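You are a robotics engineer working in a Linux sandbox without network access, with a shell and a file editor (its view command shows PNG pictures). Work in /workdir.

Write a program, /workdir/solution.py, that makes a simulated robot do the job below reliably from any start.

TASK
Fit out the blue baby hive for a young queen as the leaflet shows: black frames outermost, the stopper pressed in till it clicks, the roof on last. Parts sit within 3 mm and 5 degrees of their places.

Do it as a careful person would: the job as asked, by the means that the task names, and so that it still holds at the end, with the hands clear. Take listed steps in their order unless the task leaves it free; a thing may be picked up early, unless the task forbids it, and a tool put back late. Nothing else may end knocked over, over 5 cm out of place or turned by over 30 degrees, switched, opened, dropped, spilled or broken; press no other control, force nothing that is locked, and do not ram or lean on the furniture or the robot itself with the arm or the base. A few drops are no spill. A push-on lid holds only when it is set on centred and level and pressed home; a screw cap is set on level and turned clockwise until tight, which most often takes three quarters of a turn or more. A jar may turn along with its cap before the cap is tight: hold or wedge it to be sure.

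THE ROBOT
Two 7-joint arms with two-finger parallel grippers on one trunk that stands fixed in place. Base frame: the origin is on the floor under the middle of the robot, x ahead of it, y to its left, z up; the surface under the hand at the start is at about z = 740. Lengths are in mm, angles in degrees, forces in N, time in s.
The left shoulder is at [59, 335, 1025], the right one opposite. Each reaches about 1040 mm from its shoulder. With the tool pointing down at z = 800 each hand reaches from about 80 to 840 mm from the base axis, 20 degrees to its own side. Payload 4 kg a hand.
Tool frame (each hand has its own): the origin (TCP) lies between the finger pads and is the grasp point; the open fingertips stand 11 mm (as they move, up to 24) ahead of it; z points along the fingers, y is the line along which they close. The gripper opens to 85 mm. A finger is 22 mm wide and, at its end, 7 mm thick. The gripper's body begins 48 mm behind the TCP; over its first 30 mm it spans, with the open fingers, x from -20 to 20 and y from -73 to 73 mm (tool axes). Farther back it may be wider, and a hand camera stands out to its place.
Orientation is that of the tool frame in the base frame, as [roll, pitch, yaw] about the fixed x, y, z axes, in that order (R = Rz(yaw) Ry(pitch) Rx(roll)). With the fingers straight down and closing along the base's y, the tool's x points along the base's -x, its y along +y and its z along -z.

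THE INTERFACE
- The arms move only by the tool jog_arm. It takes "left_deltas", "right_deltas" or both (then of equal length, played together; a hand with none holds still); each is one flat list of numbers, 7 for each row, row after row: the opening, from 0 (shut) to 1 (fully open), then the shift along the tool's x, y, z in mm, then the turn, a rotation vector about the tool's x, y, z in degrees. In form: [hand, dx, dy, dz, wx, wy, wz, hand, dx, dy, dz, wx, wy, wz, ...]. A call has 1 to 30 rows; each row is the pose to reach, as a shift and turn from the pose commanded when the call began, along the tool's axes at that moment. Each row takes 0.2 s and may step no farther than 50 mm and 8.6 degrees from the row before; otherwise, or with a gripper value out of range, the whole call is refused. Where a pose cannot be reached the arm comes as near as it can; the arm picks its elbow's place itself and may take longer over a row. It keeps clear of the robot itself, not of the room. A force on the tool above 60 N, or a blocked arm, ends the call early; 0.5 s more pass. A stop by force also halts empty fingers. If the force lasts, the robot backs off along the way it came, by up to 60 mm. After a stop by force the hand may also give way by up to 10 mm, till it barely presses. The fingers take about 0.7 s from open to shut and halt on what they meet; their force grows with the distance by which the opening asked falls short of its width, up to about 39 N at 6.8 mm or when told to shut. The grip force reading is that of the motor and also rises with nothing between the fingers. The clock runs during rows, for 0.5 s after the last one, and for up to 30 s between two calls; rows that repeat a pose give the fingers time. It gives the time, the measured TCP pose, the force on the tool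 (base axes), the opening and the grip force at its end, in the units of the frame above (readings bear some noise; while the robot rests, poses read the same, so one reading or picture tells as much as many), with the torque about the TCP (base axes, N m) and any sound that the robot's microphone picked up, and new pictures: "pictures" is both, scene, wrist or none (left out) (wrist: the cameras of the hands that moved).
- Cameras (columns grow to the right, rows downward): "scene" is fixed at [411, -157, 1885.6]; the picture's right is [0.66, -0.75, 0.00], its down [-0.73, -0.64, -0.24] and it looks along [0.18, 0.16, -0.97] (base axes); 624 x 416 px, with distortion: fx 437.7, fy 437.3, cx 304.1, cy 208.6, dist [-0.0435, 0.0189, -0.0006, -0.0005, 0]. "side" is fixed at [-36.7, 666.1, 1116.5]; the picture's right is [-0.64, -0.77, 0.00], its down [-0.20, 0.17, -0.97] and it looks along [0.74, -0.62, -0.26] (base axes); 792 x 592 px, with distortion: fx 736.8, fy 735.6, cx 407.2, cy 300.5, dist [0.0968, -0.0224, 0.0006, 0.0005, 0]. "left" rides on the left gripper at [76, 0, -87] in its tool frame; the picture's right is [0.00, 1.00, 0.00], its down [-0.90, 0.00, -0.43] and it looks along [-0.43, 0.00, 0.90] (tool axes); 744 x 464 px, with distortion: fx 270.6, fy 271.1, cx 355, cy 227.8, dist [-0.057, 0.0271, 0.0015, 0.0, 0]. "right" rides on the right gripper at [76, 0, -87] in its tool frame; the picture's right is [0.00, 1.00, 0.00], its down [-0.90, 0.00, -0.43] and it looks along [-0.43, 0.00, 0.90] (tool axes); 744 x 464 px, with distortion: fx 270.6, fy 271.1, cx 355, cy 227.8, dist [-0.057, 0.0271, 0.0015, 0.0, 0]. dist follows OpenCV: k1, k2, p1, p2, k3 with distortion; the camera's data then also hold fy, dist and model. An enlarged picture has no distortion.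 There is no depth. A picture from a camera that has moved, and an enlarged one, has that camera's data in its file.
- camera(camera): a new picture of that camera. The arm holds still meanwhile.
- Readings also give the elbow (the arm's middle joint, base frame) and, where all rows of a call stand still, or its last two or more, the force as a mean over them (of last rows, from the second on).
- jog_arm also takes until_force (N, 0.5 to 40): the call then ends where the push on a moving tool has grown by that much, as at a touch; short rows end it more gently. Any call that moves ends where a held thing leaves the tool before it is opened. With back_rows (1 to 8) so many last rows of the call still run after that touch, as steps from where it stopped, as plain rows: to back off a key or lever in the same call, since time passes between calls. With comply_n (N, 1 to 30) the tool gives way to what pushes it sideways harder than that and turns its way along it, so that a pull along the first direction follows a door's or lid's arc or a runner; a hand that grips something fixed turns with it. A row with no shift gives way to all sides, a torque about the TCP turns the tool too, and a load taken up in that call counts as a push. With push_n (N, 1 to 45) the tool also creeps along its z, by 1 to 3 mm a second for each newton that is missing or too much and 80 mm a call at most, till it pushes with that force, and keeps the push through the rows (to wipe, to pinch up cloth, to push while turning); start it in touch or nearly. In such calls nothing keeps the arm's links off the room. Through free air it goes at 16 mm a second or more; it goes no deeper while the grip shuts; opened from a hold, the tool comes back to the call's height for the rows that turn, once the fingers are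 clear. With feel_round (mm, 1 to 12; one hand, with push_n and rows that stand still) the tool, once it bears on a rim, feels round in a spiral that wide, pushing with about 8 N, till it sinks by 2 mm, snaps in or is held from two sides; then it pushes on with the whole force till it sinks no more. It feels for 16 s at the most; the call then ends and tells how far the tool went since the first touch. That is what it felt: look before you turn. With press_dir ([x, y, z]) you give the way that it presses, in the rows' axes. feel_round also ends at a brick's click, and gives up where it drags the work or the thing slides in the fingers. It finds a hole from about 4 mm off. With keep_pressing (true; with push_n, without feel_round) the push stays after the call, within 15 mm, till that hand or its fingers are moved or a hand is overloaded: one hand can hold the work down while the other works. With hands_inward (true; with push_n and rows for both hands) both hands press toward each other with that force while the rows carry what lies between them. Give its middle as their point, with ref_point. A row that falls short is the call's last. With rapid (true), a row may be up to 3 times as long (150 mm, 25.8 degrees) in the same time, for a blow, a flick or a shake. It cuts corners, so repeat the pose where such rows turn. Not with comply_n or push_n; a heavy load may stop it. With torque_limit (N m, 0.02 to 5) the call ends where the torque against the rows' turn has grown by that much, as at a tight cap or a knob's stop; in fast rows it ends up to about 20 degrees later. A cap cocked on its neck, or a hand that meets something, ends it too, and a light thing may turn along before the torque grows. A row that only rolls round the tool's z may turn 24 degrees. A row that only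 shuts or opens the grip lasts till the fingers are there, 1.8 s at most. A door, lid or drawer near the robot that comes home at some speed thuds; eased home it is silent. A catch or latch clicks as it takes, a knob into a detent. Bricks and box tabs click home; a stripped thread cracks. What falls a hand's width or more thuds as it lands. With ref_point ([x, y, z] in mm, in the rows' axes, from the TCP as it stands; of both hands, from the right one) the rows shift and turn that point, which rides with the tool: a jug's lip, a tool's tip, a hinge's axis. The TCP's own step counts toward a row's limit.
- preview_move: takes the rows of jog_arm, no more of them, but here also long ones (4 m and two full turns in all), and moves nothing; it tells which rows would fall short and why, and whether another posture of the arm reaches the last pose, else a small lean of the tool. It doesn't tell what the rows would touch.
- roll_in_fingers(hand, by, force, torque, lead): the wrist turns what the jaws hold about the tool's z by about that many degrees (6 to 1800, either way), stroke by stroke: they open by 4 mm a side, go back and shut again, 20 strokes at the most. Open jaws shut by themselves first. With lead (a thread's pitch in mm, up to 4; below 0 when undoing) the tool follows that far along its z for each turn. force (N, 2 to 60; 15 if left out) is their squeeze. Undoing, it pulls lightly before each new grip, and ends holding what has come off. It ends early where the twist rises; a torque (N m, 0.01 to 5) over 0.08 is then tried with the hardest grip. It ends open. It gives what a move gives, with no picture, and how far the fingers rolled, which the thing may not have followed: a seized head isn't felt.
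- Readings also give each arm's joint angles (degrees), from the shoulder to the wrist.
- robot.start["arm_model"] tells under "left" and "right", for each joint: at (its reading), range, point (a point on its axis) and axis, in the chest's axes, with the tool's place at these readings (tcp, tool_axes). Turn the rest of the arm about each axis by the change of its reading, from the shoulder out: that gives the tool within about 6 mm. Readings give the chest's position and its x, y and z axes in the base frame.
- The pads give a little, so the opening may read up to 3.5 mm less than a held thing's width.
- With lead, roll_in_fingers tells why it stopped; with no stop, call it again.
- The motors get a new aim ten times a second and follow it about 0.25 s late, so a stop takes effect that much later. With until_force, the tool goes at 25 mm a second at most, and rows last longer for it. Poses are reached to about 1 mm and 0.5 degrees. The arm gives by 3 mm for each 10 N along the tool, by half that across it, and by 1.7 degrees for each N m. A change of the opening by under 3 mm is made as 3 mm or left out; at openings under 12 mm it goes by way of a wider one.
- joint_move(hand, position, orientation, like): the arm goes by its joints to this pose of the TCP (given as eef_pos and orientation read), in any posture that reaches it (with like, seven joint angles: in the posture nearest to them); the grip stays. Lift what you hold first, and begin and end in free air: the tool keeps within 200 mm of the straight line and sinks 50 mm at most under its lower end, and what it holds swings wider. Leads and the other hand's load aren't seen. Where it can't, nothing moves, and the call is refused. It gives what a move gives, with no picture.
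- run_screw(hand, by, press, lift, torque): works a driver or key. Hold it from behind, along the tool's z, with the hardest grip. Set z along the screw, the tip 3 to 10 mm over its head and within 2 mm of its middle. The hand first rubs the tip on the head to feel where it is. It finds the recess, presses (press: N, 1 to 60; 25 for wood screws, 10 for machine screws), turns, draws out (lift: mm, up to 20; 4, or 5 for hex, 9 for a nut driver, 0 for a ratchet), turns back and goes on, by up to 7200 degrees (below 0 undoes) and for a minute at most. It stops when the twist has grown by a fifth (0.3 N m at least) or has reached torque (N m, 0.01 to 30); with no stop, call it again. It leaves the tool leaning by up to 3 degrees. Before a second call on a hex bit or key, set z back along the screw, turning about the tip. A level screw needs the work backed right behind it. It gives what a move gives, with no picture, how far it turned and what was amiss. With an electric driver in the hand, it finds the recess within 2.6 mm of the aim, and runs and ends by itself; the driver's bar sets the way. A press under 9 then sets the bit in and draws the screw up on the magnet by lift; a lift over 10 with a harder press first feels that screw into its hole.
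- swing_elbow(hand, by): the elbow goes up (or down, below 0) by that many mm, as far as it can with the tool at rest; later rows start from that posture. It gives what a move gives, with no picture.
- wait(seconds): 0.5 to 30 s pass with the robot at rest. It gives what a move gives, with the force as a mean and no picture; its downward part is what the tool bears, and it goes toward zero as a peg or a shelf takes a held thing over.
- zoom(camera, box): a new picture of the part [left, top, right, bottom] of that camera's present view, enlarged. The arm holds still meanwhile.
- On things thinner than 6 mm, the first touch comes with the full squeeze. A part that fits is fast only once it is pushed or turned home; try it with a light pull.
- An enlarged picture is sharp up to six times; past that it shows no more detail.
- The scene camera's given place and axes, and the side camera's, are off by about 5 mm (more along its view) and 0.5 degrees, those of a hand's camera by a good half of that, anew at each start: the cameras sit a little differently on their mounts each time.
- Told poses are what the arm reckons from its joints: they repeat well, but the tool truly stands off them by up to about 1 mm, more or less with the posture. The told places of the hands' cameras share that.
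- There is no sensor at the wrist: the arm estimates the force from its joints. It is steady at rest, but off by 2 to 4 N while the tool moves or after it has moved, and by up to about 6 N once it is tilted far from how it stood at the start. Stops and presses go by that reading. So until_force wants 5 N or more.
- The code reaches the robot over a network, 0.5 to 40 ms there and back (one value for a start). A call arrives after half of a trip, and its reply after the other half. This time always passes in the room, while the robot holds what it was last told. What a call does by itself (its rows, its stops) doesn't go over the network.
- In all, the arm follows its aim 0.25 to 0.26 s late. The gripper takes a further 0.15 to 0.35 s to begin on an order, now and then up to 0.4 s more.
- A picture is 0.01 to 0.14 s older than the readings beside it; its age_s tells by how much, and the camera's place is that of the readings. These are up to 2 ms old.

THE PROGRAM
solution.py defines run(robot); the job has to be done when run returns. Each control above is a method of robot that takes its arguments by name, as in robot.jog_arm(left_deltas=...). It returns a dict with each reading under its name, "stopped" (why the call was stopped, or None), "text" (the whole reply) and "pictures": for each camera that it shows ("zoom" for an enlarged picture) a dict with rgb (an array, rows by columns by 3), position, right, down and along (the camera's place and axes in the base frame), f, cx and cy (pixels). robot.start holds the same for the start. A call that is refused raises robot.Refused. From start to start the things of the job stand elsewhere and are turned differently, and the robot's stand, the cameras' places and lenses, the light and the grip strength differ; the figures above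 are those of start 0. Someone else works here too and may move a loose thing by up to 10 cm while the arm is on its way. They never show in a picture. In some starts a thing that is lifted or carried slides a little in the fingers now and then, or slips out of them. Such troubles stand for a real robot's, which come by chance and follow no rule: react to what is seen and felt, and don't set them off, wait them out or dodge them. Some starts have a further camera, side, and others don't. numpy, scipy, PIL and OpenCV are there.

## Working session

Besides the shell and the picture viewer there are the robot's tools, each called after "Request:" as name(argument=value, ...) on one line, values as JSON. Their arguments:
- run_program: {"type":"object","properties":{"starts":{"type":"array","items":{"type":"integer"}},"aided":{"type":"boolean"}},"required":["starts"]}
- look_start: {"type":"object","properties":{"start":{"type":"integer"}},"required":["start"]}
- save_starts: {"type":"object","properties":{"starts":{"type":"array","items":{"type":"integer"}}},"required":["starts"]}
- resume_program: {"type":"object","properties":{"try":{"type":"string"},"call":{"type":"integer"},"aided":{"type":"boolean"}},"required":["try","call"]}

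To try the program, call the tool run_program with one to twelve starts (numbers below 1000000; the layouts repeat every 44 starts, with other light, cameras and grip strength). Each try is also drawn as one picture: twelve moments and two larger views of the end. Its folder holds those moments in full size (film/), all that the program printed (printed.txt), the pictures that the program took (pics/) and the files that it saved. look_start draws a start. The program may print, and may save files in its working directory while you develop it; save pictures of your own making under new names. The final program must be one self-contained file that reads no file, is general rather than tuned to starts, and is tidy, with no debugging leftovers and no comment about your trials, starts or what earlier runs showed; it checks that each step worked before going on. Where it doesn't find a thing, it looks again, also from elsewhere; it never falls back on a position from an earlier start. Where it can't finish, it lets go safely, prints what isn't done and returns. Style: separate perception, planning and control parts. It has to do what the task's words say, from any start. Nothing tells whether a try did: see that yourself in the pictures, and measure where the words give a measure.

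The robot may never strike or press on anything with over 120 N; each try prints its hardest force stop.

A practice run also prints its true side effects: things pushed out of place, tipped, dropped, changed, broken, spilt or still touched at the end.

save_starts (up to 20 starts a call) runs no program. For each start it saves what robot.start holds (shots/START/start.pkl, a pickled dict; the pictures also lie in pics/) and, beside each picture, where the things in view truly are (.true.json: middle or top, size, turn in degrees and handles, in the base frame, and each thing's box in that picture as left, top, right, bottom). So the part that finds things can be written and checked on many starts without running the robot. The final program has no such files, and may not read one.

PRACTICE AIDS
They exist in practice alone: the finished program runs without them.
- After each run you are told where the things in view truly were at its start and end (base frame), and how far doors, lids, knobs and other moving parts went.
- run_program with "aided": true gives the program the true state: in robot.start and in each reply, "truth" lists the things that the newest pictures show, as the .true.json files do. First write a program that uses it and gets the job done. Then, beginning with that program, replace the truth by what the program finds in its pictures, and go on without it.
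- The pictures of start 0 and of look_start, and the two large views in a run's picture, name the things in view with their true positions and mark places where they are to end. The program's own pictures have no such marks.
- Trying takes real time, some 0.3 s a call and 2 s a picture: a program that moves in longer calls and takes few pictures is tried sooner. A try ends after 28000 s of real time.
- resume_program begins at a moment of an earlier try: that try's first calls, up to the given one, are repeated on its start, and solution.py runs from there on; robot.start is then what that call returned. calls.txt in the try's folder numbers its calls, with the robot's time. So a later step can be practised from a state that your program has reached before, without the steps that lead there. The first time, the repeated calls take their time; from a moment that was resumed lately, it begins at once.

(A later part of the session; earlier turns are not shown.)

View /workdir/m.png

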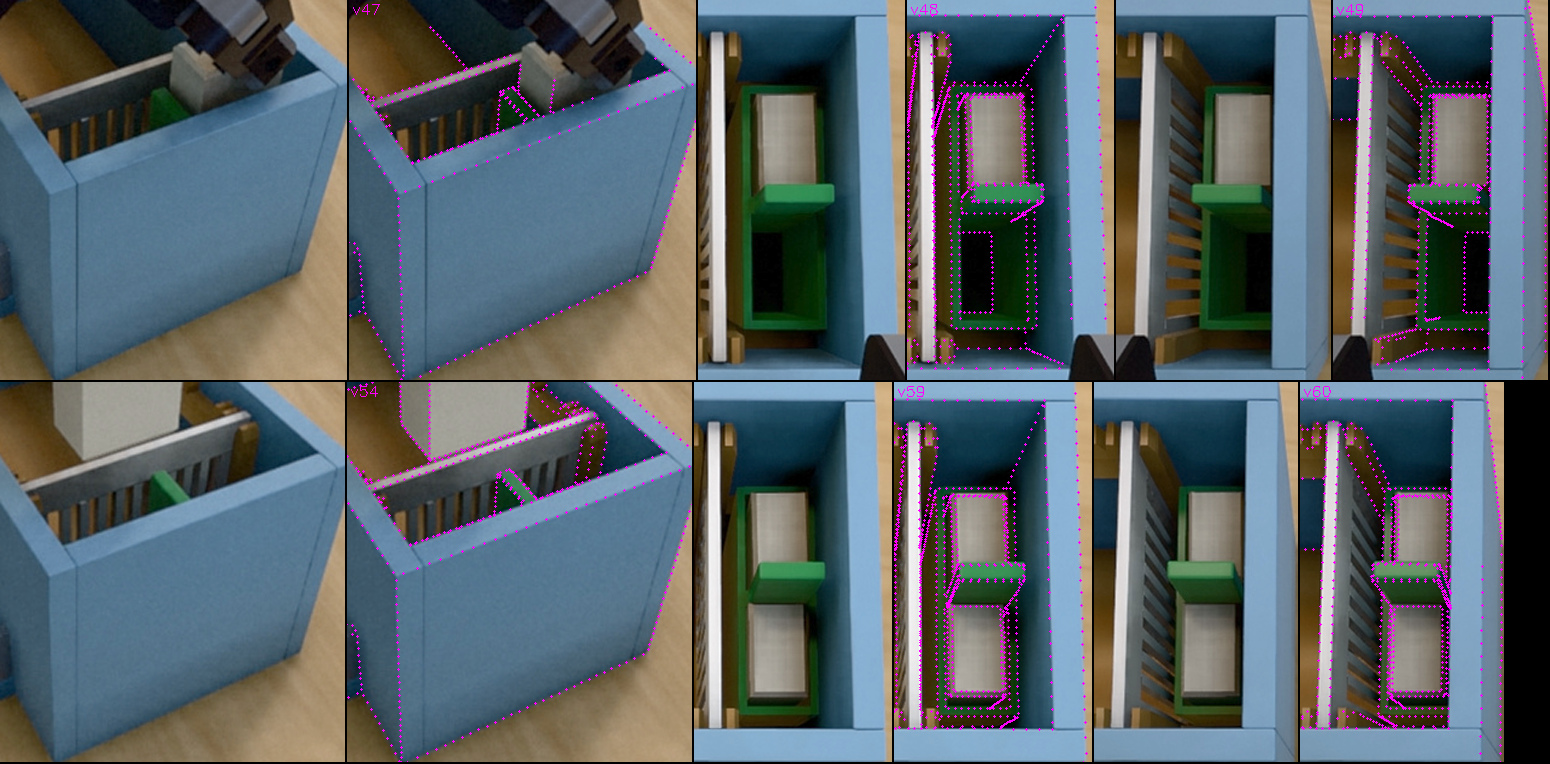

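```bash
cd /workdir && ls && wc -l src/*.py && cat src/a_geom.py src/b_shape.py src/c_kit.py
```

```text
dev
m.png
pics
runs
shots
solution.py
src
start0
   84 src/a_geom.py
  136 src/b_shape.py
  196 src/c_kit.py
  455 src/d_vision.py
  218 src/e_plan.py
  217 src/f_control.py
  362 src/g_job.py
 1668 total
"""Fits out the baby hive in the order of its leaflet.

Every part is found and measured by fitting its shape to the pictures of the
hand cameras. One hand works while the other watches from the side.
"""
from dataclasses import dataclass
from functools import lru_cache
from itertools import product

import cv2
import numpy as np
from scipy.optimize import least_squares
from scipy.spatial import ConvexHull
from scipy.spatial.transform import Rotation

# ======================================================================
# Geometry (mm and degrees; poses are 4 x 4 matrices)
# ======================================================================

UP = np.array([0.0, 0.0, 1.0])


def pose(rotation=None, position=(0.0, 0.0, 0.0)):
    matrix = np.eye(4)
    if rotation is not None:
        matrix[:3, :3] = rotation
    matrix[:3, 3] = position
    return matrix


def shift(x=0.0, y=0.0, z=0.0):
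    return pose(None, (x, y, z))


def turn(axis, degrees):
    return pose(Rotation.from_euler(axis, degrees, degrees=True).as_matrix())


def upright(x, y, z, yaw):
    return shift(x, y, z) @ turn("z", yaw)


def inv(matrix):
    return pose(matrix[:3, :3].T, -matrix[:3, :3].T @ matrix[:3, 3])


def nearest_rotation(matrix):
    left, _, right = np.linalg.svd(matrix)
    return left @ right


def apply(matrix, points):
    return np.asarray(points, float) @ matrix[:3, :3].T + matrix[:3, 3]


def from_twist(twist):
    """Pose from a shift and a rotation vector."""
    return pose(Rotation.from_rotvec(twist[3:], degrees=True).as_matrix(), twist[:3])


def to_twist(matrix):
    return np.r_[matrix[:3, 3], Rotation.from_matrix(matrix[:3, :3]).as_rotvec(degrees=True)]


def gap(first, second):
    """Distance and angle between two poses."""
    twist = to_twist(inv(first) @ second)
    return np.linalg.norm(twist[:3]), np.linalg.norm(twist[3:])


def yaw_of(matrix):
    return np.degrees(np.arctan2(matrix[1, 0], matrix[0, 0]))


def lean_of(matrix):
    return np.degrees(np.arccos(np.clip(matrix[2, 2], -1.0, 1.0)))


def wrap(degrees, period=360.0):
    return (degrees + period / 2) % period - period / 2


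def unit(vectors):
    return vectors / np.maximum(np.linalg.norm(vectors, axis=-1, keepdims=True), 1e-9)


# ======================================================================
# Shapes: unions of convex solids
# ======================================================================

@dataclass
class Solid:
    corners: np.ndarray
    colour: str = ""


def block(xs, ys, zs, colour="", bevel=0.0):
    """A box, with all its edges bevelled on request."""
    corners = np.array(list(product(xs, ys, zs)), float)
    if bevel:
        inward = np.sign(corners.mean(0) - corners) * bevel
        corners = np.concatenate([corners + inward * (1 - axis) for axis in np.eye(3)])
    return Solid(corners, colour)


def stack(levels, colour=""):
    """The hull of level rectangles, each given as (xs, ys, z)."""
    corners = [(x, y, z) for xs, ys, z in levels for x in xs for y in ys]
    return Solid(np.array(corners, float), colour)


def ring(radius, z, x=0.0, sides=32):
    angles = np.arange(sides) * 2 * np.pi / sides
    return np.c_[x + radius * np.cos(angles), radius * np.sin(angles), np.full(sides, z)]


def turned(profile, colour=""):
    """A round solid from pairs of radius and height."""
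    return Solid(np.concatenate([ring(radius, z) for radius, z in profile]), colour)


def both(half):
    return (-half, half)


def mirrored(side, *values):
    return tuple(side * value for value in values)


class Shape:
    """Solids, with points sampled along their edges and on their faces."""

    def __init__(self, solids, lines=(), spacing=3.0):
        self.solids = solids
        self.hulls = [ConvexHull(solid.corners) for solid in solids]
        planes = [np.unique(hull.equations.round(5), axis=0) for hull in self.hulls]
        self.first_plane = np.cumsum([0] + [len(group) for group in planes[:-1]])
        self.planes = np.concatenate(planes).astype(np.float32)
        self.corners = np.concatenate([solid.corners for solid in solids])
        self.low, self.high = self.corners.min(0), self.corners.max(0)
        self.centre = (self.low + self.high) / 2
        self.radius = np.linalg.norm(self.high - self.centre)
        self.box = np.array(list(product(*zip(self.low, self.high))))
        self.spacing = spacing
        self._sample_edges(lines)
        self._sample_faces()

    def distance(self, points):
        """Distance of points from the shape: negative inside, too small off corners."""
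        heights = np.asarray(points, np.float32) @ self.planes[:, :3].T + self.planes[:, 3]
        return np.maximum.reduceat(heights, self.first_plane, axis=1).min(1)

    def hides(self, points, eye, skin=0.15):
        """Which of the points the shape hides from the eye."""
        rays = eye - points
        share = np.clip(((self.centre - points) * rays).sum(1) / (rays * rays).sum(1), 0, 1)
        near = np.linalg.norm(points + share[:, None] * rays - self.centre, axis=1) < self.radius
        hidden = np.zeros(len(points), bool)
        if near.any():
            normals, offsets = self.planes[:, :3], self.planes[:, 3] + np.float32(skin)
            start = points[near].astype(np.float32) @ normals.T + offsets
            end = normals @ eye.astype(np.float32) + offsets
            with np.errstate(divide="ignore", invalid="ignore"):
                crossing = start / (start - end)
            enter = np.where(start > 0, np.where(end > 0, 2, crossing), 0)
            leave = np.where((end > 0) & (start <= 0), crossing, 1)
            hidden[near] = (np.maximum.reduceat(enter, self.first_plane, axis=1)
                            < np.minimum.reduceat(leave, self.first_plane, axis=1)).any(1)
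        return hidden

    def _along(self, first, second):
        count = max(1, round(np.linalg.norm(second - first) / self.spacing))
        return first + ((np.arange(count) + 0.5) / count)[:, None] * (second - first)

    def _sample_edges(self, lines):
        rows, colours = [], []
        for solid, hull in zip(self.solids, self.hulls):
            for face, neighbours in enumerate(hull.neighbors):
                for corner, other in enumerate(neighbours):
                    normals = hull.equations[[face, other], :3]
                    if other < face or normals[0] @ normals[1] > 0.9995:
                        continue
                    first, second = solid.corners[np.delete(hull.simplices[face], corner)]
                    for point in self._along(first, second):
                        rows.append((point, unit(second - first), *normals))
                        colours.append(solid.colour)
        points, _, first, second = np.array(rows).transpose(1, 0, 2)
        cosine = (first * second).sum(1, keepdims=True)
        into_first, into_second = unit(cosine * first - second), unit(cosine * second - first)
        first_covered, second_covered, buried = (
            self.distance(points + 0.3 * way) < 0
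            for way in (first + into_first, second + into_second, first + second))
        convex = ~(first_covered | second_covered | buried)
        concave = buried & (first_covered ^ second_covered)
        kept = np.flatnonzero(convex | concave)
        rows, colours = [rows[i] for i in kept], [colours[i] for i in kept]
        concave = list(concave[kept])
        for line in lines:
            for first, second in zip(line[:-1], line[1:]):
                for point in self._along(first, second):
                    rows.append((point, unit(second - first), UP, UP))
                    colours.append("")
                    concave.append(True)
        self.edge, self.tangent, self.first, self.second = np.array(rows).transpose(1, 0, 2)
        self.edge_colour, self.concave = np.array(colours), np.array(concave)
        self.drawn = np.arange(len(rows)) >= len(kept)
        self.sharp = (self.first * self.second).sum(1) < 0.85

    def _sample_faces(self, count=400):
        triangles = np.concatenate([s.corners[h.simplices] for s, h in zip(self.solids, self.hulls)])
        normals = np.concatenate([hull.equations[:, :3] for hull in self.hulls])
        colours = np.repeat([s.colour for s in self.solids], [len(h.simplices) for h in self.hulls])
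        sides = triangles[:, 1:] - triangles[:, :1]
        areas = np.linalg.norm(np.cross(sides[:, 0], sides[:, 1]), axis=1)
        random = np.random.default_rng(0)
        picks = random.choice(len(areas), count, p=areas / areas.sum())
        points = (random.dirichlet(np.ones(3), count)[:, :, None] * triangles[picks]).sum(1)
        free = self.distance(points + 0.3 * normals[picks]) > 0
        self.face, self.face_colour = points[free], colours[picks][free]
        self.core = (points - 1.5 * normals[picks])[free]


# ======================================================================
# The kit and the gripper. Each part's origin is the middle of its foot;
# the hive's x runs to the right along its front wall, its y to the back.
# ======================================================================

TABLE_Z = 740.0
BOARD_THICKNESS = 8.0
RIM_Z = 115.0
NOTCH_X = (-95.0, -59.0, -23.0, 13.0, 49.0)
GUIDE_X = 59.0
FEED_HOLE_X = 94.0
RACK_X = (-100.0, -50.0, 0.0, 50.0, 100.0)
RACK_Y = 78.0


def hive_shape():
    solids = [block(both(116), both(53), (0, 10))]
    gaps = [-116.0] + [x + half for x in NOTCH_X for half in both(9.7)] + [65.0]
    posts = ((65.0, 71.7), (76.7, 83.5))
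    for side in (-1, 1):
        rail = mirrored(side, 46, 53)
        solids += [block(both(126), mirrored(side, 53, 63), (0, RIM_Z), "blue"),
                   block(mirrored(side, 116, 126), both(53), (0, RIM_Z), "blue"),
                   block((-116, 65), rail, (83, 96.2)),
                   block((83.5, 116), mirrored(side, 45, 53), (10, 60))]
        teeth = [(xs, 96.2, 103) for xs in zip(gaps[::2], gaps[1::2])]
        for (left, right), foot, top in teeth + [(xs, 10, 104) for xs in posts]:
            solids.append(stack([((left, right), rail, foot), ((left, right), rail, 99),
                                 ((left + 2, right - 2), rail, top)]))
    for x in both(GUIDE_X):
        solids.append(block((x - 27, x + 27), (-71.6, -63), (0, 12)))
        for side in (-1, 1):
            solids += [block((x + side * 21, x + side * 27), (-71.6, -63), (12, 41.5)),
                       block((x + side * 16, x + side * 21), (-71.6, -68), (12, 39.5))]
    solids.append(block((-GUIDE_X - 27, -GUIDE_X + 27), (-85, -71.6), (0, 11), "yellow"))
    return Shape(solids, spacing=4.0)


def comb_board_shape():
    solids = [block(both(140), both(145), (0, BOARD_THICKNESS), "black", bevel=1.5)]
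    for side in (-1, 1):
        rail = (RACK_Y + side * 46, RACK_Y + side * 54)
        solids.append(block(both(130), rail, (81, 93.5), "wood"))
        solids += [block(mirrored(end, 122, 130), rail, (8, 81), "wood") for end in (-1, 1)]
        solids.append(block((-45 + side * 2.5, -45 + side * 8.5), (-120, -40), (8, 28), "wood"))
        solids += [block((5, 51), (y + side * 2.5, y + side * 8.5), (8, 26), "wood")
                   for y in (-34, -104)]
    return Shape(solids, spacing=4.0)


def frame_shape(colour, sheet):
    foot = [(both(6), both(40), 0), (both(9), both(43), 2.2), (both(9), both(43), 7.5)]
    return Shape([block(both(9), both(52), (74.4, 85), colour),
                  block(both(9), (-43, -36), (7.5, 74.4), colour),
                  block(both(9), (36, 43), (7.5, 74.4), colour),
                  stack(foot, colour),
                  block(both(sheet), both(36), (7.5, 74.4))])


def feeder_shape():
    solids = [block(both(12), both(41), (0, 3), "green"),
              block(both(12), both(3), (3, 70), "green"),
              block(both(11.2), both(3), (70, 96), "green", bevel=0.6)]
    for side in (-1, 1):
        solids += [block(mirrored(side, 12, 15), both(44), (0, 70), "green"),
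                   block(both(12), mirrored(side, 41, 44), (0, 70), "green")]
    return Shape(solids, spacing=2.5)


def fondant_shape():
    inner, outer = (both(9), both(16)), (both(10.5), both(17.5))
    levels = [(*inner, 0), (*outer, 1.5), (*outer, 70.5), (*inner, 72)]
    return Shape([stack(levels, "cream")], spacing=2.0)


def slide_shape(colour):
    plate = [(both(16), both(1.5), 0), (both(20), both(2), 4.5), (both(20), both(2), 54)]
    return Shape([stack(plate, colour), block(both(6), (-24, -1), (42, 54), colour, bevel=1.0)],
                 spacing=1.5)


def cover_shape():
    hole = ring(11.8, 6, FEED_HOLE_X)
    return Shape([block(both(115), both(52), (0, 6), "wood"),
                  turned([(8, 6), (8, 20.5), (6.5, 22)], "brown")],
                 lines=[np.r_[hole, hole[:1]]])


def roof_shape():
    solids = [block(both(136), both(73), (34, 40), "grey"),
              block(both(50), both(9), (39, 58), "brown", bevel=1.8)]
    for side in (-1, 1):
        solids += [block(both(135.6), mirrored(side, 64.6, 72.6), (0, 34), "grey"),
                   block(mirrored(side, 127.6, 135.6), both(64.6), (0, 34), "grey")]
    return Shape(solids, spacing=4.0)


HIVE = hive_shape()
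COMB_BOARD = comb_board_shape()
EXCLUDER = Shape([block(both(2), both(52), (0, 88)), block(both(2), both(52), (88, 96), "white")])
FEEDER = feeder_shape()
FONDANT = fondant_shape()
COMB_FRAME = frame_shape("wood", 6.3)
BLACK_FRAME = frame_shape("black", 1.0)
ENTRANCE_SLIDE = slide_shape("yellow")
VENT_SLIDE = slide_shape("red")
COVER = cover_shape()
STOPPER = Shape([turned([(10.5, 0), (11.6, 1.2), (11.6, 6)], "orange"),
                 turned([(16, 6), (16, 16.5), (14.5, 18)], "orange")], spacing=2.0)
ROOF = roof_shape()

RACK = [(x, RACK_Y, 18.0) for x in RACK_X]
SLIDE_SLOTS = [(28.0, y, BOARD_THICKNESS) for y in (-34.0, -104.0)]
HOLDERS = {COMB_FRAME: RACK, BLACK_FRAME: RACK, EXCLUDER: [(-45.0, -80.0, BOARD_THICKNESS)],
           ENTRANCE_SLIDE: SLIDE_SLOTS, VENT_SLIDE: SLIDE_SLOTS}


def finger_reach(width):
    """How far the fingertips stand ahead of the TCP at an opening."""
    return 24.0 - 13.0 * (max(width - 10.0, 0.0) / 75.0) ** 2


@lru_cache(maxsize=None)
def gripper_shape(width):
    """The gripper and the wrist behind it, in the tool frame."""
    pad, tip = width / 2, finger_reach(width)
    solids = [turned([(38, -72), (45, -150), (45, -330)]),
              block((60, 100), both(22), (-135, -104)),
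              block((-55, -20), both(32), (-124, -87))]
    for side in (-1, 1):
        solids += [
            block(both(11), mirrored(side, pad, pad + 7), (tip - 37.5, tip)),
            block(both(7.5), mirrored(side, pad + 7, pad + 13.5), (tip - 40, tip - 6)),
            stack([(both(19.5), mirrored(side, pad + 1, pad + 14), tip - 38),
                   (both(19.5), mirrored(side, 5, 20), -78)]),
            stack([(both(14), mirrored(side, pad + 14, pad + 30), tip - 43),
                   (both(14), mirrored(side, pad + 14, pad + 34), tip - 51),
                   (both(14), mirrored(side, 40, 66 + width / 12), -60),
                   (both(14), mirrored(side, 25, 66 + width / 12), -80)])]
    return Shape(solids)


@dataclass(eq=False)
class Thing:
    """A shape at a pose. It looks the same when turned about its z by the symmetry."""
    name: str
    shape: Shape
    pose: np.ndarray = None
    symmetry: float = 360.0

    def points(self, local):
        return apply(self.pose, local)

    def middle(self):
        return self.points(self.shape.centre)

    def box(self, margin=0.0):
        return self.points(self.shape.box + margin * np.sign(self.shape.box - self.shape.centre))

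    def at(self, new_pose):
        return Thing(self.name, self.shape, new_pose, self.symmetry)

    def face(self, yaw):
        """Of its poses that look the same, takes the one nearest to a yaw."""
        rest = wrap(yaw - yaw_of(self.pose))
        self.pose = self.pose @ turn("z", rest - wrap(rest, self.symmetry))


def depth_of_points(points, shape, margin=25.0):
    """The least distance of points from a shape, up to the margin."""
    near = points[((points > shape.low - margin) & (points < shape.high + margin)).all(1)]
    return min(margin, shape.distance(near).min()) if len(near) else margin


def clearance(thing, others):
    """The least distance between a thing and others; negative where they overlap."""
    least = 25.0
    for other in others:
        if other is not thing:
            into_other = inv(other.pose) @ thing.pose
            least = min(least, depth_of_points(apply(into_other, thing.shape.edge), other.shape),
                        depth_of_points(apply(inv(into_other), other.shape.edge), thing.shape))
    return least


def overlaps(thing, others):
    """Whether a good part of a thing lies within another one."""
    core = thing.points(thing.shape.core)
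    return any((other.shape.distance(apply(inv(other.pose), core)) < 0).mean() > 0.2
               for other in others)


def lowest(thing):
    return thing.points(thing.shape.corners)[:, 2].min()
```

```bash
cd /workdir && cat src/d_vision.py
```

```text
# ======================================================================
# Perception
# ======================================================================

# Ranges of log(red / green), log(blue / green) and brightness.
COLOURS = {
    "blue": ((-1.4, -0.12), (0.05, 0.8), (15, 255)),
    "green": ((-2.5, -0.35), (-2.0, -0.1), (15, 255)),
    "red": ((0.7, 3.0), (-1.1, 0.4), (35, 255)),
    "orange": ((0.42, 1.1), (-3.0, -0.6), (45, 255)),
    "yellow": ((0.0, 0.4), (-3.0, -0.85), (45, 255)),
    "brown": ((0.3, 1.2), (-1.4, -0.05), (20, 220)),
    "wood": ((0.08, 0.55), (-1.5, -0.25), (45, 255)),
    "cream": ((-0.1, 0.2), (-0.6, 0.04), (60, 255)),
    "white": ((-0.16, 0.12), (-0.2, 0.12), (80, 255)),
    "grey": ((-0.14, 0.16), (-0.16, 0.16), (55, 255)),
    "black": ((-0.45, 0.65), (-0.5, 0.55), (0, 100)),
}

# How far a pose may be off, along and about the thing's x, y and z.
STANDING = (4.0, 4.0, 1.0, 1.5, 1.5, 4.0)
ROUGHLY = (4.0, 4.0, 4.0, 1.0, 1.0, 4.0)
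SETTLED = (2.0, 2.0, 2.5, 1.5, 1.5, 2.0)
NUDGED = (1.5, 1.5, 0.5, 0.15, 0.15, 0.7)
SHOVED = (8.0, 8.0, 0.5, 0.15, 0.15, 4.0)


def colour_match(rgb, colour):
    """How well pixels fit a named colour, from 0 to 1."""
    logs = np.log(np.asarray(rgb, np.float32) + 8)
    values = (logs[..., 0] - logs[..., 1], logs[..., 2] - logs[..., 1], rgb.max(-1))
    miss = sum((np.maximum(np.maximum(low - value, value - high), 0) / scale) ** 2
               for value, (low, high), scale in zip(values, COLOURS[colour], (0.07, 0.1, 25)))
    return np.exp(-miss)


def camera_pose(picture):
    axes = np.c_[picture["right"], picture["down"], picture["along"]]
    return pose(nearest_rotation(axes), picture["position"])


class View:
    """An undistorted picture, its camera's pose, and the grippers as they stood."""

    def __init__(self, picture, correction, grippers):
        self.image = picture["rgb"].astype(np.float32)
        self.size = np.array(self.image.shape[1::-1])
        self.told = camera_pose(picture)
        self.pose = self.told @ correction
        self.focal = picture["f"]
        self.principal = np.array([picture["cx"], picture["cy"]])
        self.grippers = grippers

    @property
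    def eye(self):
        return self.pose[:3, 3]

    def pixels(self, local):
        return local[..., :2] / np.maximum(local[..., 2:], 1.0) * self.focal + self.principal

    def project(self, points):
        return self.pixels(apply(inv(self.pose), points))

    def sample(self, pixels):
        return cv2.remap(self.image, pixels.astype(np.float32), None, cv2.INTER_LINEAR,
                         borderMode=cv2.BORDER_REPLICATE)

    def sees(self, points, things):
        """Which points lie in the picture with none of the things before them."""
        local = apply(inv(self.pose), points)
        pixels = self.pixels(local)
        seen = (local[:, 2] > 20) & (pixels > 4).all(1) & (pixels < self.size - 5).all(1)
        for thing in list(things) + self.grippers:
            index, back = np.flatnonzero(seen), inv(thing.pose)
            skin = -1.0 if thing in self.grippers else 0.15
            seen[index] = ~thing.shape.hides(apply(back, points[index]), apply(back, self.eye), skin)
        return seen


class Outline:
    """The edges of one thing that one view should show."""

    def __init__(self, view, thing, others, most=700):
        self.view, self.thing = view, thing
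        shape = thing.shape
        rays = unit(apply(inv(thing.pose), view.eye) - shape.edge)
        first, second = (rays * shape.first).sum(1), (rays * shape.second).sum(1)
        border = (first * second < 0) & ~shape.concave
        crease = (np.minimum(first, second) > 0.08) & shape.sharp & ~shape.concave
        across = abs((rays * shape.tangent).sum(1)) < 0.97
        index = np.flatnonzero((border | crease | shape.concave) & across)
        blockers = [thing] + [other for other in others if other is not thing]
        index = index[view.sees(thing.points(shape.edge[index]), blockers)]
        self.length = len(index) * shape.spacing
        if len(index) > most:
            index = index[np.linspace(0, len(index) - 1, most).astype(int)]
        self.points, self.tangents = shape.edge[index], shape.tangent[index]
        self.outward = unit(shape.first + shape.second)[index]
        self.colours = np.where(border[index], shape.edge_colour[index], "")
        bevel = (shape.first * shape.second).sum(1) > 0.5
        weights = np.where(shape.concave | bevel, 0.25, 0.6)
        self.weights = np.where(border | shape.drawn, 1.0, weights)[index]

    def linearise(self):
        """Projects the points; finds how they move along their normals in the picture."""
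        view = self.view
        to_camera = inv(view.pose) @ self.thing.pose
        local = apply(to_camera, self.points)
        self.pixels = view.pixels(local)
        along = unit(view.pixels(apply(to_camera, self.points + 0.1 * self.tangents)) - self.pixels)
        normals = along[:, ::-1] * (-1, 1)
        outward = view.pixels(apply(to_camera, self.points + 0.1 * self.outward)) - self.pixels
        self.normals = normals * np.where((normals * outward).sum(1) < 0, -1, 1)[:, None]
        depth = local[:, 2:]
        slope = np.c_[self.normals, -(self.normals * local[:, :2]).sum(1, keepdims=True) / depth]
        slope *= view.focal / depth
        own = slope @ to_camera[:3, :3]
        arms = self.points - self.thing.shape.centre
        self.jacobian = np.c_[own, np.radians(np.cross(arms, own))]
        self.scale = view.focal / np.median(depth)

    def scan(self, reach):
        """Strength and exact offset of the picture's edges within reach pixels of each point."""
        offsets = np.arange(-reach - 4, reach + 5.0)
        line = self.pixels[:, None] + offsets[:, None] * self.normals[:, None]
        along = self.normals[:, None, ::-1] * (-1, 1)
        profile = sum(self.view.sample(line + step * along) for step in (-2.4, -1.2, 0, 1.2, 2.4)) / 5
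        slope = np.linalg.norm(profile[:, 4:-2] - profile[:, 2:-4], axis=2)
        before, here, after = slope[:, :-2], slope[:, 1:-1], slope[:, 2:]
        contrast = here / (profile[:, 4:-4].mean(2) + 45)
        strength = np.where((here >= before) & (here > after), contrast ** 2 / (contrast ** 2 + 0.008), 0)
        for colour in set(self.colours) - {""}:
            rows = self.colours == colour
            strength[rows] *= 0.35 + 0.65 * colour_match(profile[rows, 1:-7], colour)
        exact = 0.5 * (before - after) / np.minimum(before - 2 * here + after, -1e-6)
        return strength, offsets[4:-4] + np.clip(exact, -0.5, 0.5)

    def nearest(self, millimetres):
        """Strength and offset of the most likely edge near each point, and the reach used."""
        reach = max(2, round(millimetres * self.scale))
        strength, offsets = self.scan(reach)
        best = (strength * np.exp(-(offsets / reach) ** 2)).argmax(1)
        rows = np.arange(len(best))
        return strength[rows, best], offsets[rows, best], reach


def outlines(views, thing, others, most=700):
    found = [Outline(view, thing, others, most) for view in views]
    return [outline for outline in found if len(outline.points) >= 4]


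def nudge(thing, twist):
    """Shifts a thing along its own axes and turns it about its middle."""
    middle = shift(*thing.shape.centre)
    thing.pose = thing.pose @ middle @ from_twist(twist) @ inv(middle)


def snap(views, thing, others, spread, crowd=1500):
    """Moves a thing, by up to about twice the spread, to where its edges fit best."""
    spread = np.asarray(spread, float)
    parts = outlines(views, thing, others, most=220)
    if not parts:
        return
    scans = []
    for part in parts:
        part.linearise()
        reach = int(np.clip(2.2 * np.linalg.norm(part.jacobian * spread, axis=1).max(), 4, 110))
        scans.append((part.scan(reach)[0].astype(np.float32), reach))
    total = sum(part.weights.sum() for part in parts)
    random = np.random.default_rng(1)
    tries = random.normal(size=(crowd, 6))
    tries[0] = 0
    extent = max(spread[:3].max(), np.radians(spread[3:].max()) * thing.shape.radius * 0.6)
    for share in (0.3, 0.2, 0.13, 0.08, 0.05):
        score = -0.006 * (tries ** 2).sum(1)
        for part, (strength, reach) in zip(parts, scans):
            blur = max(0.8, share * extent * part.scale)
            table = cv2.dilate(strength, np.ones((1, 2 * round(blur * 0.7) + 1), np.uint8))
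            table = cv2.GaussianBlur(table, (2 * round(2 * blur) + 1, 1), 0.7 * blur)
            table = np.pad(table, ((0, 0), (1, 1)))
            columns = np.rint((tries * spread) @ part.jacobian.T).astype(int) + reach + 1
            score += table[np.arange(len(table)), np.clip(columns, 0, 2 * reach + 2)] @ part.weights / total
        best = tries[np.argsort(-score)[:crowd // 30]]
        tries = np.repeat(best, 30, axis=0) + share * random.normal(size=(30 * len(best), 6))
        tries[::30] = best
    nudge(thing, best[0] * spread)


def refine(views, thing, others, spread):
    """Least squares fit of a thing to the edges close to its own."""
    parts = outlines(views, thing, others)
    prior, moved = 1 / np.square(spread), np.zeros(6)
    for millimetres in (1.5, 1.2, 1.0, 0.8, 0.8):
        normal, gradient = np.diag(prior), -prior * moved
        for part in parts:
            part.linearise()
            strength, offsets, reach = part.nearest(millimetres)
            weights = 0.6 * part.weights * strength / (1 + (offsets / max(0.7, reach / 3.5)) ** 2) ** 2
            normal += part.jacobian.T @ (part.jacobian * weights[:, None])
            gradient += part.jacobian.T @ (weights * offsets)
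        step = np.linalg.solve(normal, gradient)
        moved += step
        nudge(thing, step)


@dataclass
class Evidence:
    """How well a thing's pose is borne out: by edges, by colour, and by how many mm of edge."""
    edges: float
    colour: float
    length: float

    @property
    def score(self):
        return self.edges * (0.25 + 0.75 * self.colour) * min(1.0, self.length / 60)

    def __bool__(self):
        return bool(self.edges > 0.42 and self.colour > 0.5 and self.length > 30)


def evidence(views, thing, others):
    parts = outlines(views, thing, others)
    found = total = 0.0
    for part in parts:
        part.linearise()
        strength, offsets, _ = part.nearest(1.0)
        found += part.weights @ (strength * (abs(offsets) < max(1.1, 0.55 * part.scale)))
        total += part.weights.sum()
    matches = []
    points, colours = thing.points(thing.shape.face), thing.shape.face_colour
    for view in views:
        seen = view.sees(points, [thing] + [other for other in others if other is not thing])
        for colour in set(colours[seen]) - {""}:
            rgb = view.sample(view.project(points[seen & (colours == colour)])[None])[0]
            matches += list(colour_match(rgb, colour))
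    return Evidence(found / max(total, 1e-9), float(np.mean(matches)) if matches else 1.0,
                    sum(part.length for part in parts))


def fit(views, thing, others, *spreads):
    """Fits one thing at its present pose and within each spread round it; keeps the best."""
    start, trials = thing.pose, []
    for spread in (None, *spreads):
        thing.pose = start
        if spread is not None:
            snap(views, thing, others, spread)
            snap(views, thing, others, np.minimum(spread, (1.5, 1.5, 1.5, 2, 2, 2)))
        refine(views, thing, others, spreads[0] if spread is None else spread)
        trials.append((evidence(views, thing, others), thing.pose))
    proof, thing.pose = max(trials, key=lambda trial: trial[0].score)
    return proof


class PlanView:
    """A view redrawn as seen from straight above, true at one height."""

    STEP = 2.0

    def __init__(self, view, height, region):
        (x0, x1), (y0, y1) = region
        xs, ys = np.arange(x0, x1, self.STEP), np.arange(y0, y1, self.STEP)
        self.grid = np.stack([*np.meshgrid(xs, ys), np.full((len(ys), len(xs)), height)], -1)
        coarse = self.grid[::4, ::4]
        seen = view.sees(coarse.reshape(-1, 3), []).reshape(coarse.shape[:2]).astype(np.float32)
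        self.seen = cv2.resize(seen, (len(xs), len(ys)))
        self.image = view.sample(view.project(self.grid))
        level = self.image.mean(2, keepdims=True) + 45
        dx, dy = (cv2.Sobel(self.image, cv2.CV_32F, *order) / level / 4 for order in ((1, 0), (0, 1)))
        xx, yy, xy = (dx * dx).sum(2), (dy * dy).sum(2), (dx * dy).sum(2)
        self.edges = [self.seen * part / (xx + yy + 0.02) for part in (xx - yy, 2 * xy)]

    def correlate(self, image, points, weights):
        cells = np.rint(points[:, :2] / self.STEP).astype(int)
        half = abs(cells).max() + 1
        kernel = np.zeros((2 * half + 1, 2 * half + 1), np.float32)
        np.add.at(kernel, (cells[:, 1] + half, cells[:, 0] + half), weights)
        return cv2.filter2D(image, -1, kernel / len(points), borderType=cv2.BORDER_CONSTANT)


def top_pattern(shape, rest):
    """Edges and face points at the height that shows most of a resting shape from above."""
    eye = apply(inv(rest), UP * 1e4)
    edge, tangent = apply(rest, shape.edge), shape.tangent @ rest[:3, :3].T
    shown = ~shape.hides(shape.edge, eye, -0.0) | ~shape.hides(apply(inv(rest), edge + UP), eye)
    shown &= shape.sharp & (abs(tangent[:, 2]) < 0.6)
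    heights = edge[shown, 2]
    height = max(heights, key=lambda z: (abs(heights - z) < 2).sum() + z / 2)
    shown &= abs(edge[:, 2] - height) < 4
    low, high = edge[shown].min(0), edge[shown].max(0)
    cells = np.random.default_rng(2).uniform(low, high, (1500, 3))
    cells[:, 2] = height - 1
    local = apply(inv(rest), cells)
    inside = (shape.distance(local) < 0) & (shape.distance(apply(inv(rest), cells + 6 * UP)) > 0)
    colours = list(shape.edge_colour[shown])
    return height, edge[shown], tangent[shown], cells[inside], max(set(colours), key=colours.count)


def candidates(view, shape, rest, region, yaw_range, count):
    """Likely poses of a shape that rests as given, shifted and turned within a region."""
    height, edge, tangent, face, colour = top_pattern(shape, rest)
    plan = PlanView(view, height, region)
    coloured = (colour_match(plan.image, colour) * plan.seen).astype(np.float32)
    edges = [cv2.GaussianBlur(part, (0, 0), 0.9) for part in plan.edges]
    span = np.linalg.norm(edge[:, :2], axis=1).max()
    best, best_yaw = np.zeros(plan.seen.shape), np.zeros(plan.seen.shape)
    for yaw in np.arange(0, yaw_range, min(12.0, np.degrees(4.0 / span))):
        points = apply(turn("z", yaw), edge)
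        doubled = 2 * (np.arctan2(tangent[:, 1], tangent[:, 0]) + np.radians(yaw + 90))
        score = (plan.correlate(edges[0], points, np.cos(doubled))
                 + plan.correlate(edges[1], points, np.sin(doubled)))
        score = np.maximum(score + 0.1, 0) * (0.1 + plan.correlate(coloured, apply(turn("z", yaw), face), 1))
        best_yaw[score > best] = yaw
        best = np.maximum(best, score)
    poses = []
    for _ in range(count):
        row, column = np.unravel_index(best.argmax(), best.shape)
        poses.append(upright(*plan.grid[row, column, :2], 0, best_yaw[row, column]) @ rest)
        best[max(row - 4, 0):row + 5, max(column - 4, 0):column + 5] = 0
    return poses


def best_match(views, thing, guesses, others, spread):
    """The pose near one of the guesses that the views bear out best, or None."""
    trials = [thing.at(guess) for guess in guesses]
    others = [other for other in others if other is not thing]
    scored = [(fit(views, trial, others, spread), trial) for trial in trials]
    for proof, trial in sorted(scored, key=lambda pair: -pair[0].score):
        if proof and not overlaps(trial, others):
            return trial.pose
    return None


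def mount_error(sightings, hive):
    """How a hand camera sits off its told place, from the hive as seen in several views.

    A sighting is the camera's told pose and the hive's pose in that camera. Also sets the hive.
    """
    middle, start = shift(*hive.shape.centre), hive.pose

    def hive_pose(values):
        level = upright(*start[:2, 3], TABLE_Z, yaw_of(start))
        return level @ from_twist(values[6:])

    def residuals(values):
        back = inv(hive_pose(values) @ middle)
        misses = [to_twist(back @ told @ from_twist(values[:6]) @ seen @ middle)
                  / (0.6, 0.6, 0.6, 0.2, 0.2, 0.2) for told, seen in sightings]
        return np.r_[np.ravel(misses), values / (2.5, 2.5, 3.5, 0.3, 0.3, 0.3, 50, 50, 0.7, 0.1, 0.1, 20)]

    values = least_squares(residuals, np.zeros(12), loss="soft_l1").x
    hive.pose = hive_pose(values)
    return from_twist(values[:6])


class Scene:
    """The things of the job, and which of them rest on which."""

    def __init__(self):
        self.hive = Thing("hive", HIVE)
        self.board = Thing("comb board", COMB_BOARD)
        self.excluder = Thing("queen excluder", EXCLUDER, symmetry=180)
        self.feeder = Thing("feeder", FEEDER, symmetry=180)
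        self.fondants = [Thing("fondant block", FONDANT, symmetry=180) for _ in range(2)]
        self.black_frames = [Thing("black frame", BLACK_FRAME, symmetry=180) for _ in range(2)]
        self.comb_frames = [Thing("comb frame", COMB_FRAME, symmetry=180) for _ in range(3)]
        self.entrance = Thing("entrance slide", ENTRANCE_SLIDE)
        self.vent = Thing("vent slide", VENT_SLIDE)
        self.cover = Thing("inner cover", COVER)
        self.stopper = Thing("stopper", STOPPER, symmetry=1e-3)
        self.roof = Thing("roof", ROOF, symmetry=180)
        self.inner_parts = [*self.black_frames, *self.comb_frames, self.excluder, self.feeder,
                            *self.fondants, self.entrance, self.vent]
        self.top_parts = [self.roof, self.cover, self.stopper]
        self.seats = {}

    def known(self):
        things = [self.hive, self.board, *self.inner_parts, *self.top_parts]
        return [thing for thing in things if thing.pose is not None]

    def seat(self, part, base):
        self.seats[part] = base, inv(base.pose) @ part.pose

    def follow(self):
        """Takes the things that rest on others along with them."""
        for part, (base, relative) in self.seats.items():
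            part.pose = base.pose @ relative

    def riders(self, base):
        direct = [part for part, (under, _) in self.seats.items() if under is base]
        return direct + [rider for part in direct for rider in self.riders(part)]

    def holders(self, thing):
        """The poses in which the comb board's holders would keep a thing."""
        if self.board.pose is None:
            return []
        return [self.board.pose @ shift(*place) for place in HOLDERS.get(thing.shape, ())]

    def others(self, thing):
        """All known things but this one and those that rest on it."""
        left_out = [thing] + self.riders(thing)
        return [other for other in self.known() if other not in left_out]

    def search(self, views, thing, region, spread=STANDING):
        """Looks for a thing that stands anywhere in a region; tells whether it was found."""
        others = self.others(thing)
        found = best_match(views, thing, self.holders(thing), others, spread)
        if found is None:
            heights = (0.0,) if thing in (self.hive, self.board) else (BOARD_THICKNESS, 0.0)
            spots = [spot for view in views for spot in candidates(
                view, thing.shape, shift(z=TABLE_Z + heights[0]), region, max(thing.symmetry, 1), 4)]
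            flips = (0, 180) if thing.symmetry == 360 else (0,)
            guesses = [spot @ upright(0, 0, height - heights[0], flip)
                       for spot in spots for height in heights for flip in flips]
            found = best_match(views, thing, guesses, others, spread)
        if found is not None:
            thing.pose = found
            self.follow()
        return found is not None

    def confirm(self, views, thing, spread=STANDING):
        """Fits a thing near its known pose; tells whether the last view shows it there."""
        known = thing.pose
        fit(views, thing, self.known(), spread)
        seen = bool(evidence(views[-1:], thing, self.known()))
        if not seen:
            thing.pose = known
        self.follow()
        return seen

    def track(self, views, thing, *spreads, least=0.0):
        """Fits a thing near its known pose, which stays if the views don't bear out a new one."""
        trial = thing.at(thing.pose)
        proof = fit(views, trial, [other for other in self.known() if other is not thing], *spreads)
        if not proof or proof.score < least:
            return False
        thing.pose = trial.pose
        if thing in self.seats:
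            self.seat(thing, self.seats[thing][0])
        self.follow()
        return True

    def register(self, own, watching):
        """Finds the hive in a watching view and, if they show it well, in the working hand's own.

        The two arms reckon a little differently. Returns what takes the watcher's reckoning
        into the worker's, or None if the hive isn't seen.
        """
        if not self.track([watching], self.hive, NUDGED, SHOVED):
            return None
        watched = self.hive.pose
        if evidence(own, self.hive, self.known()).length > 900:
            self.track(own, self.hive, (1.5, 1.5, 1.5, 0.15, 0.15, 0.3), least=0.45)
        return self.hive.pose @ inv(watched)
```

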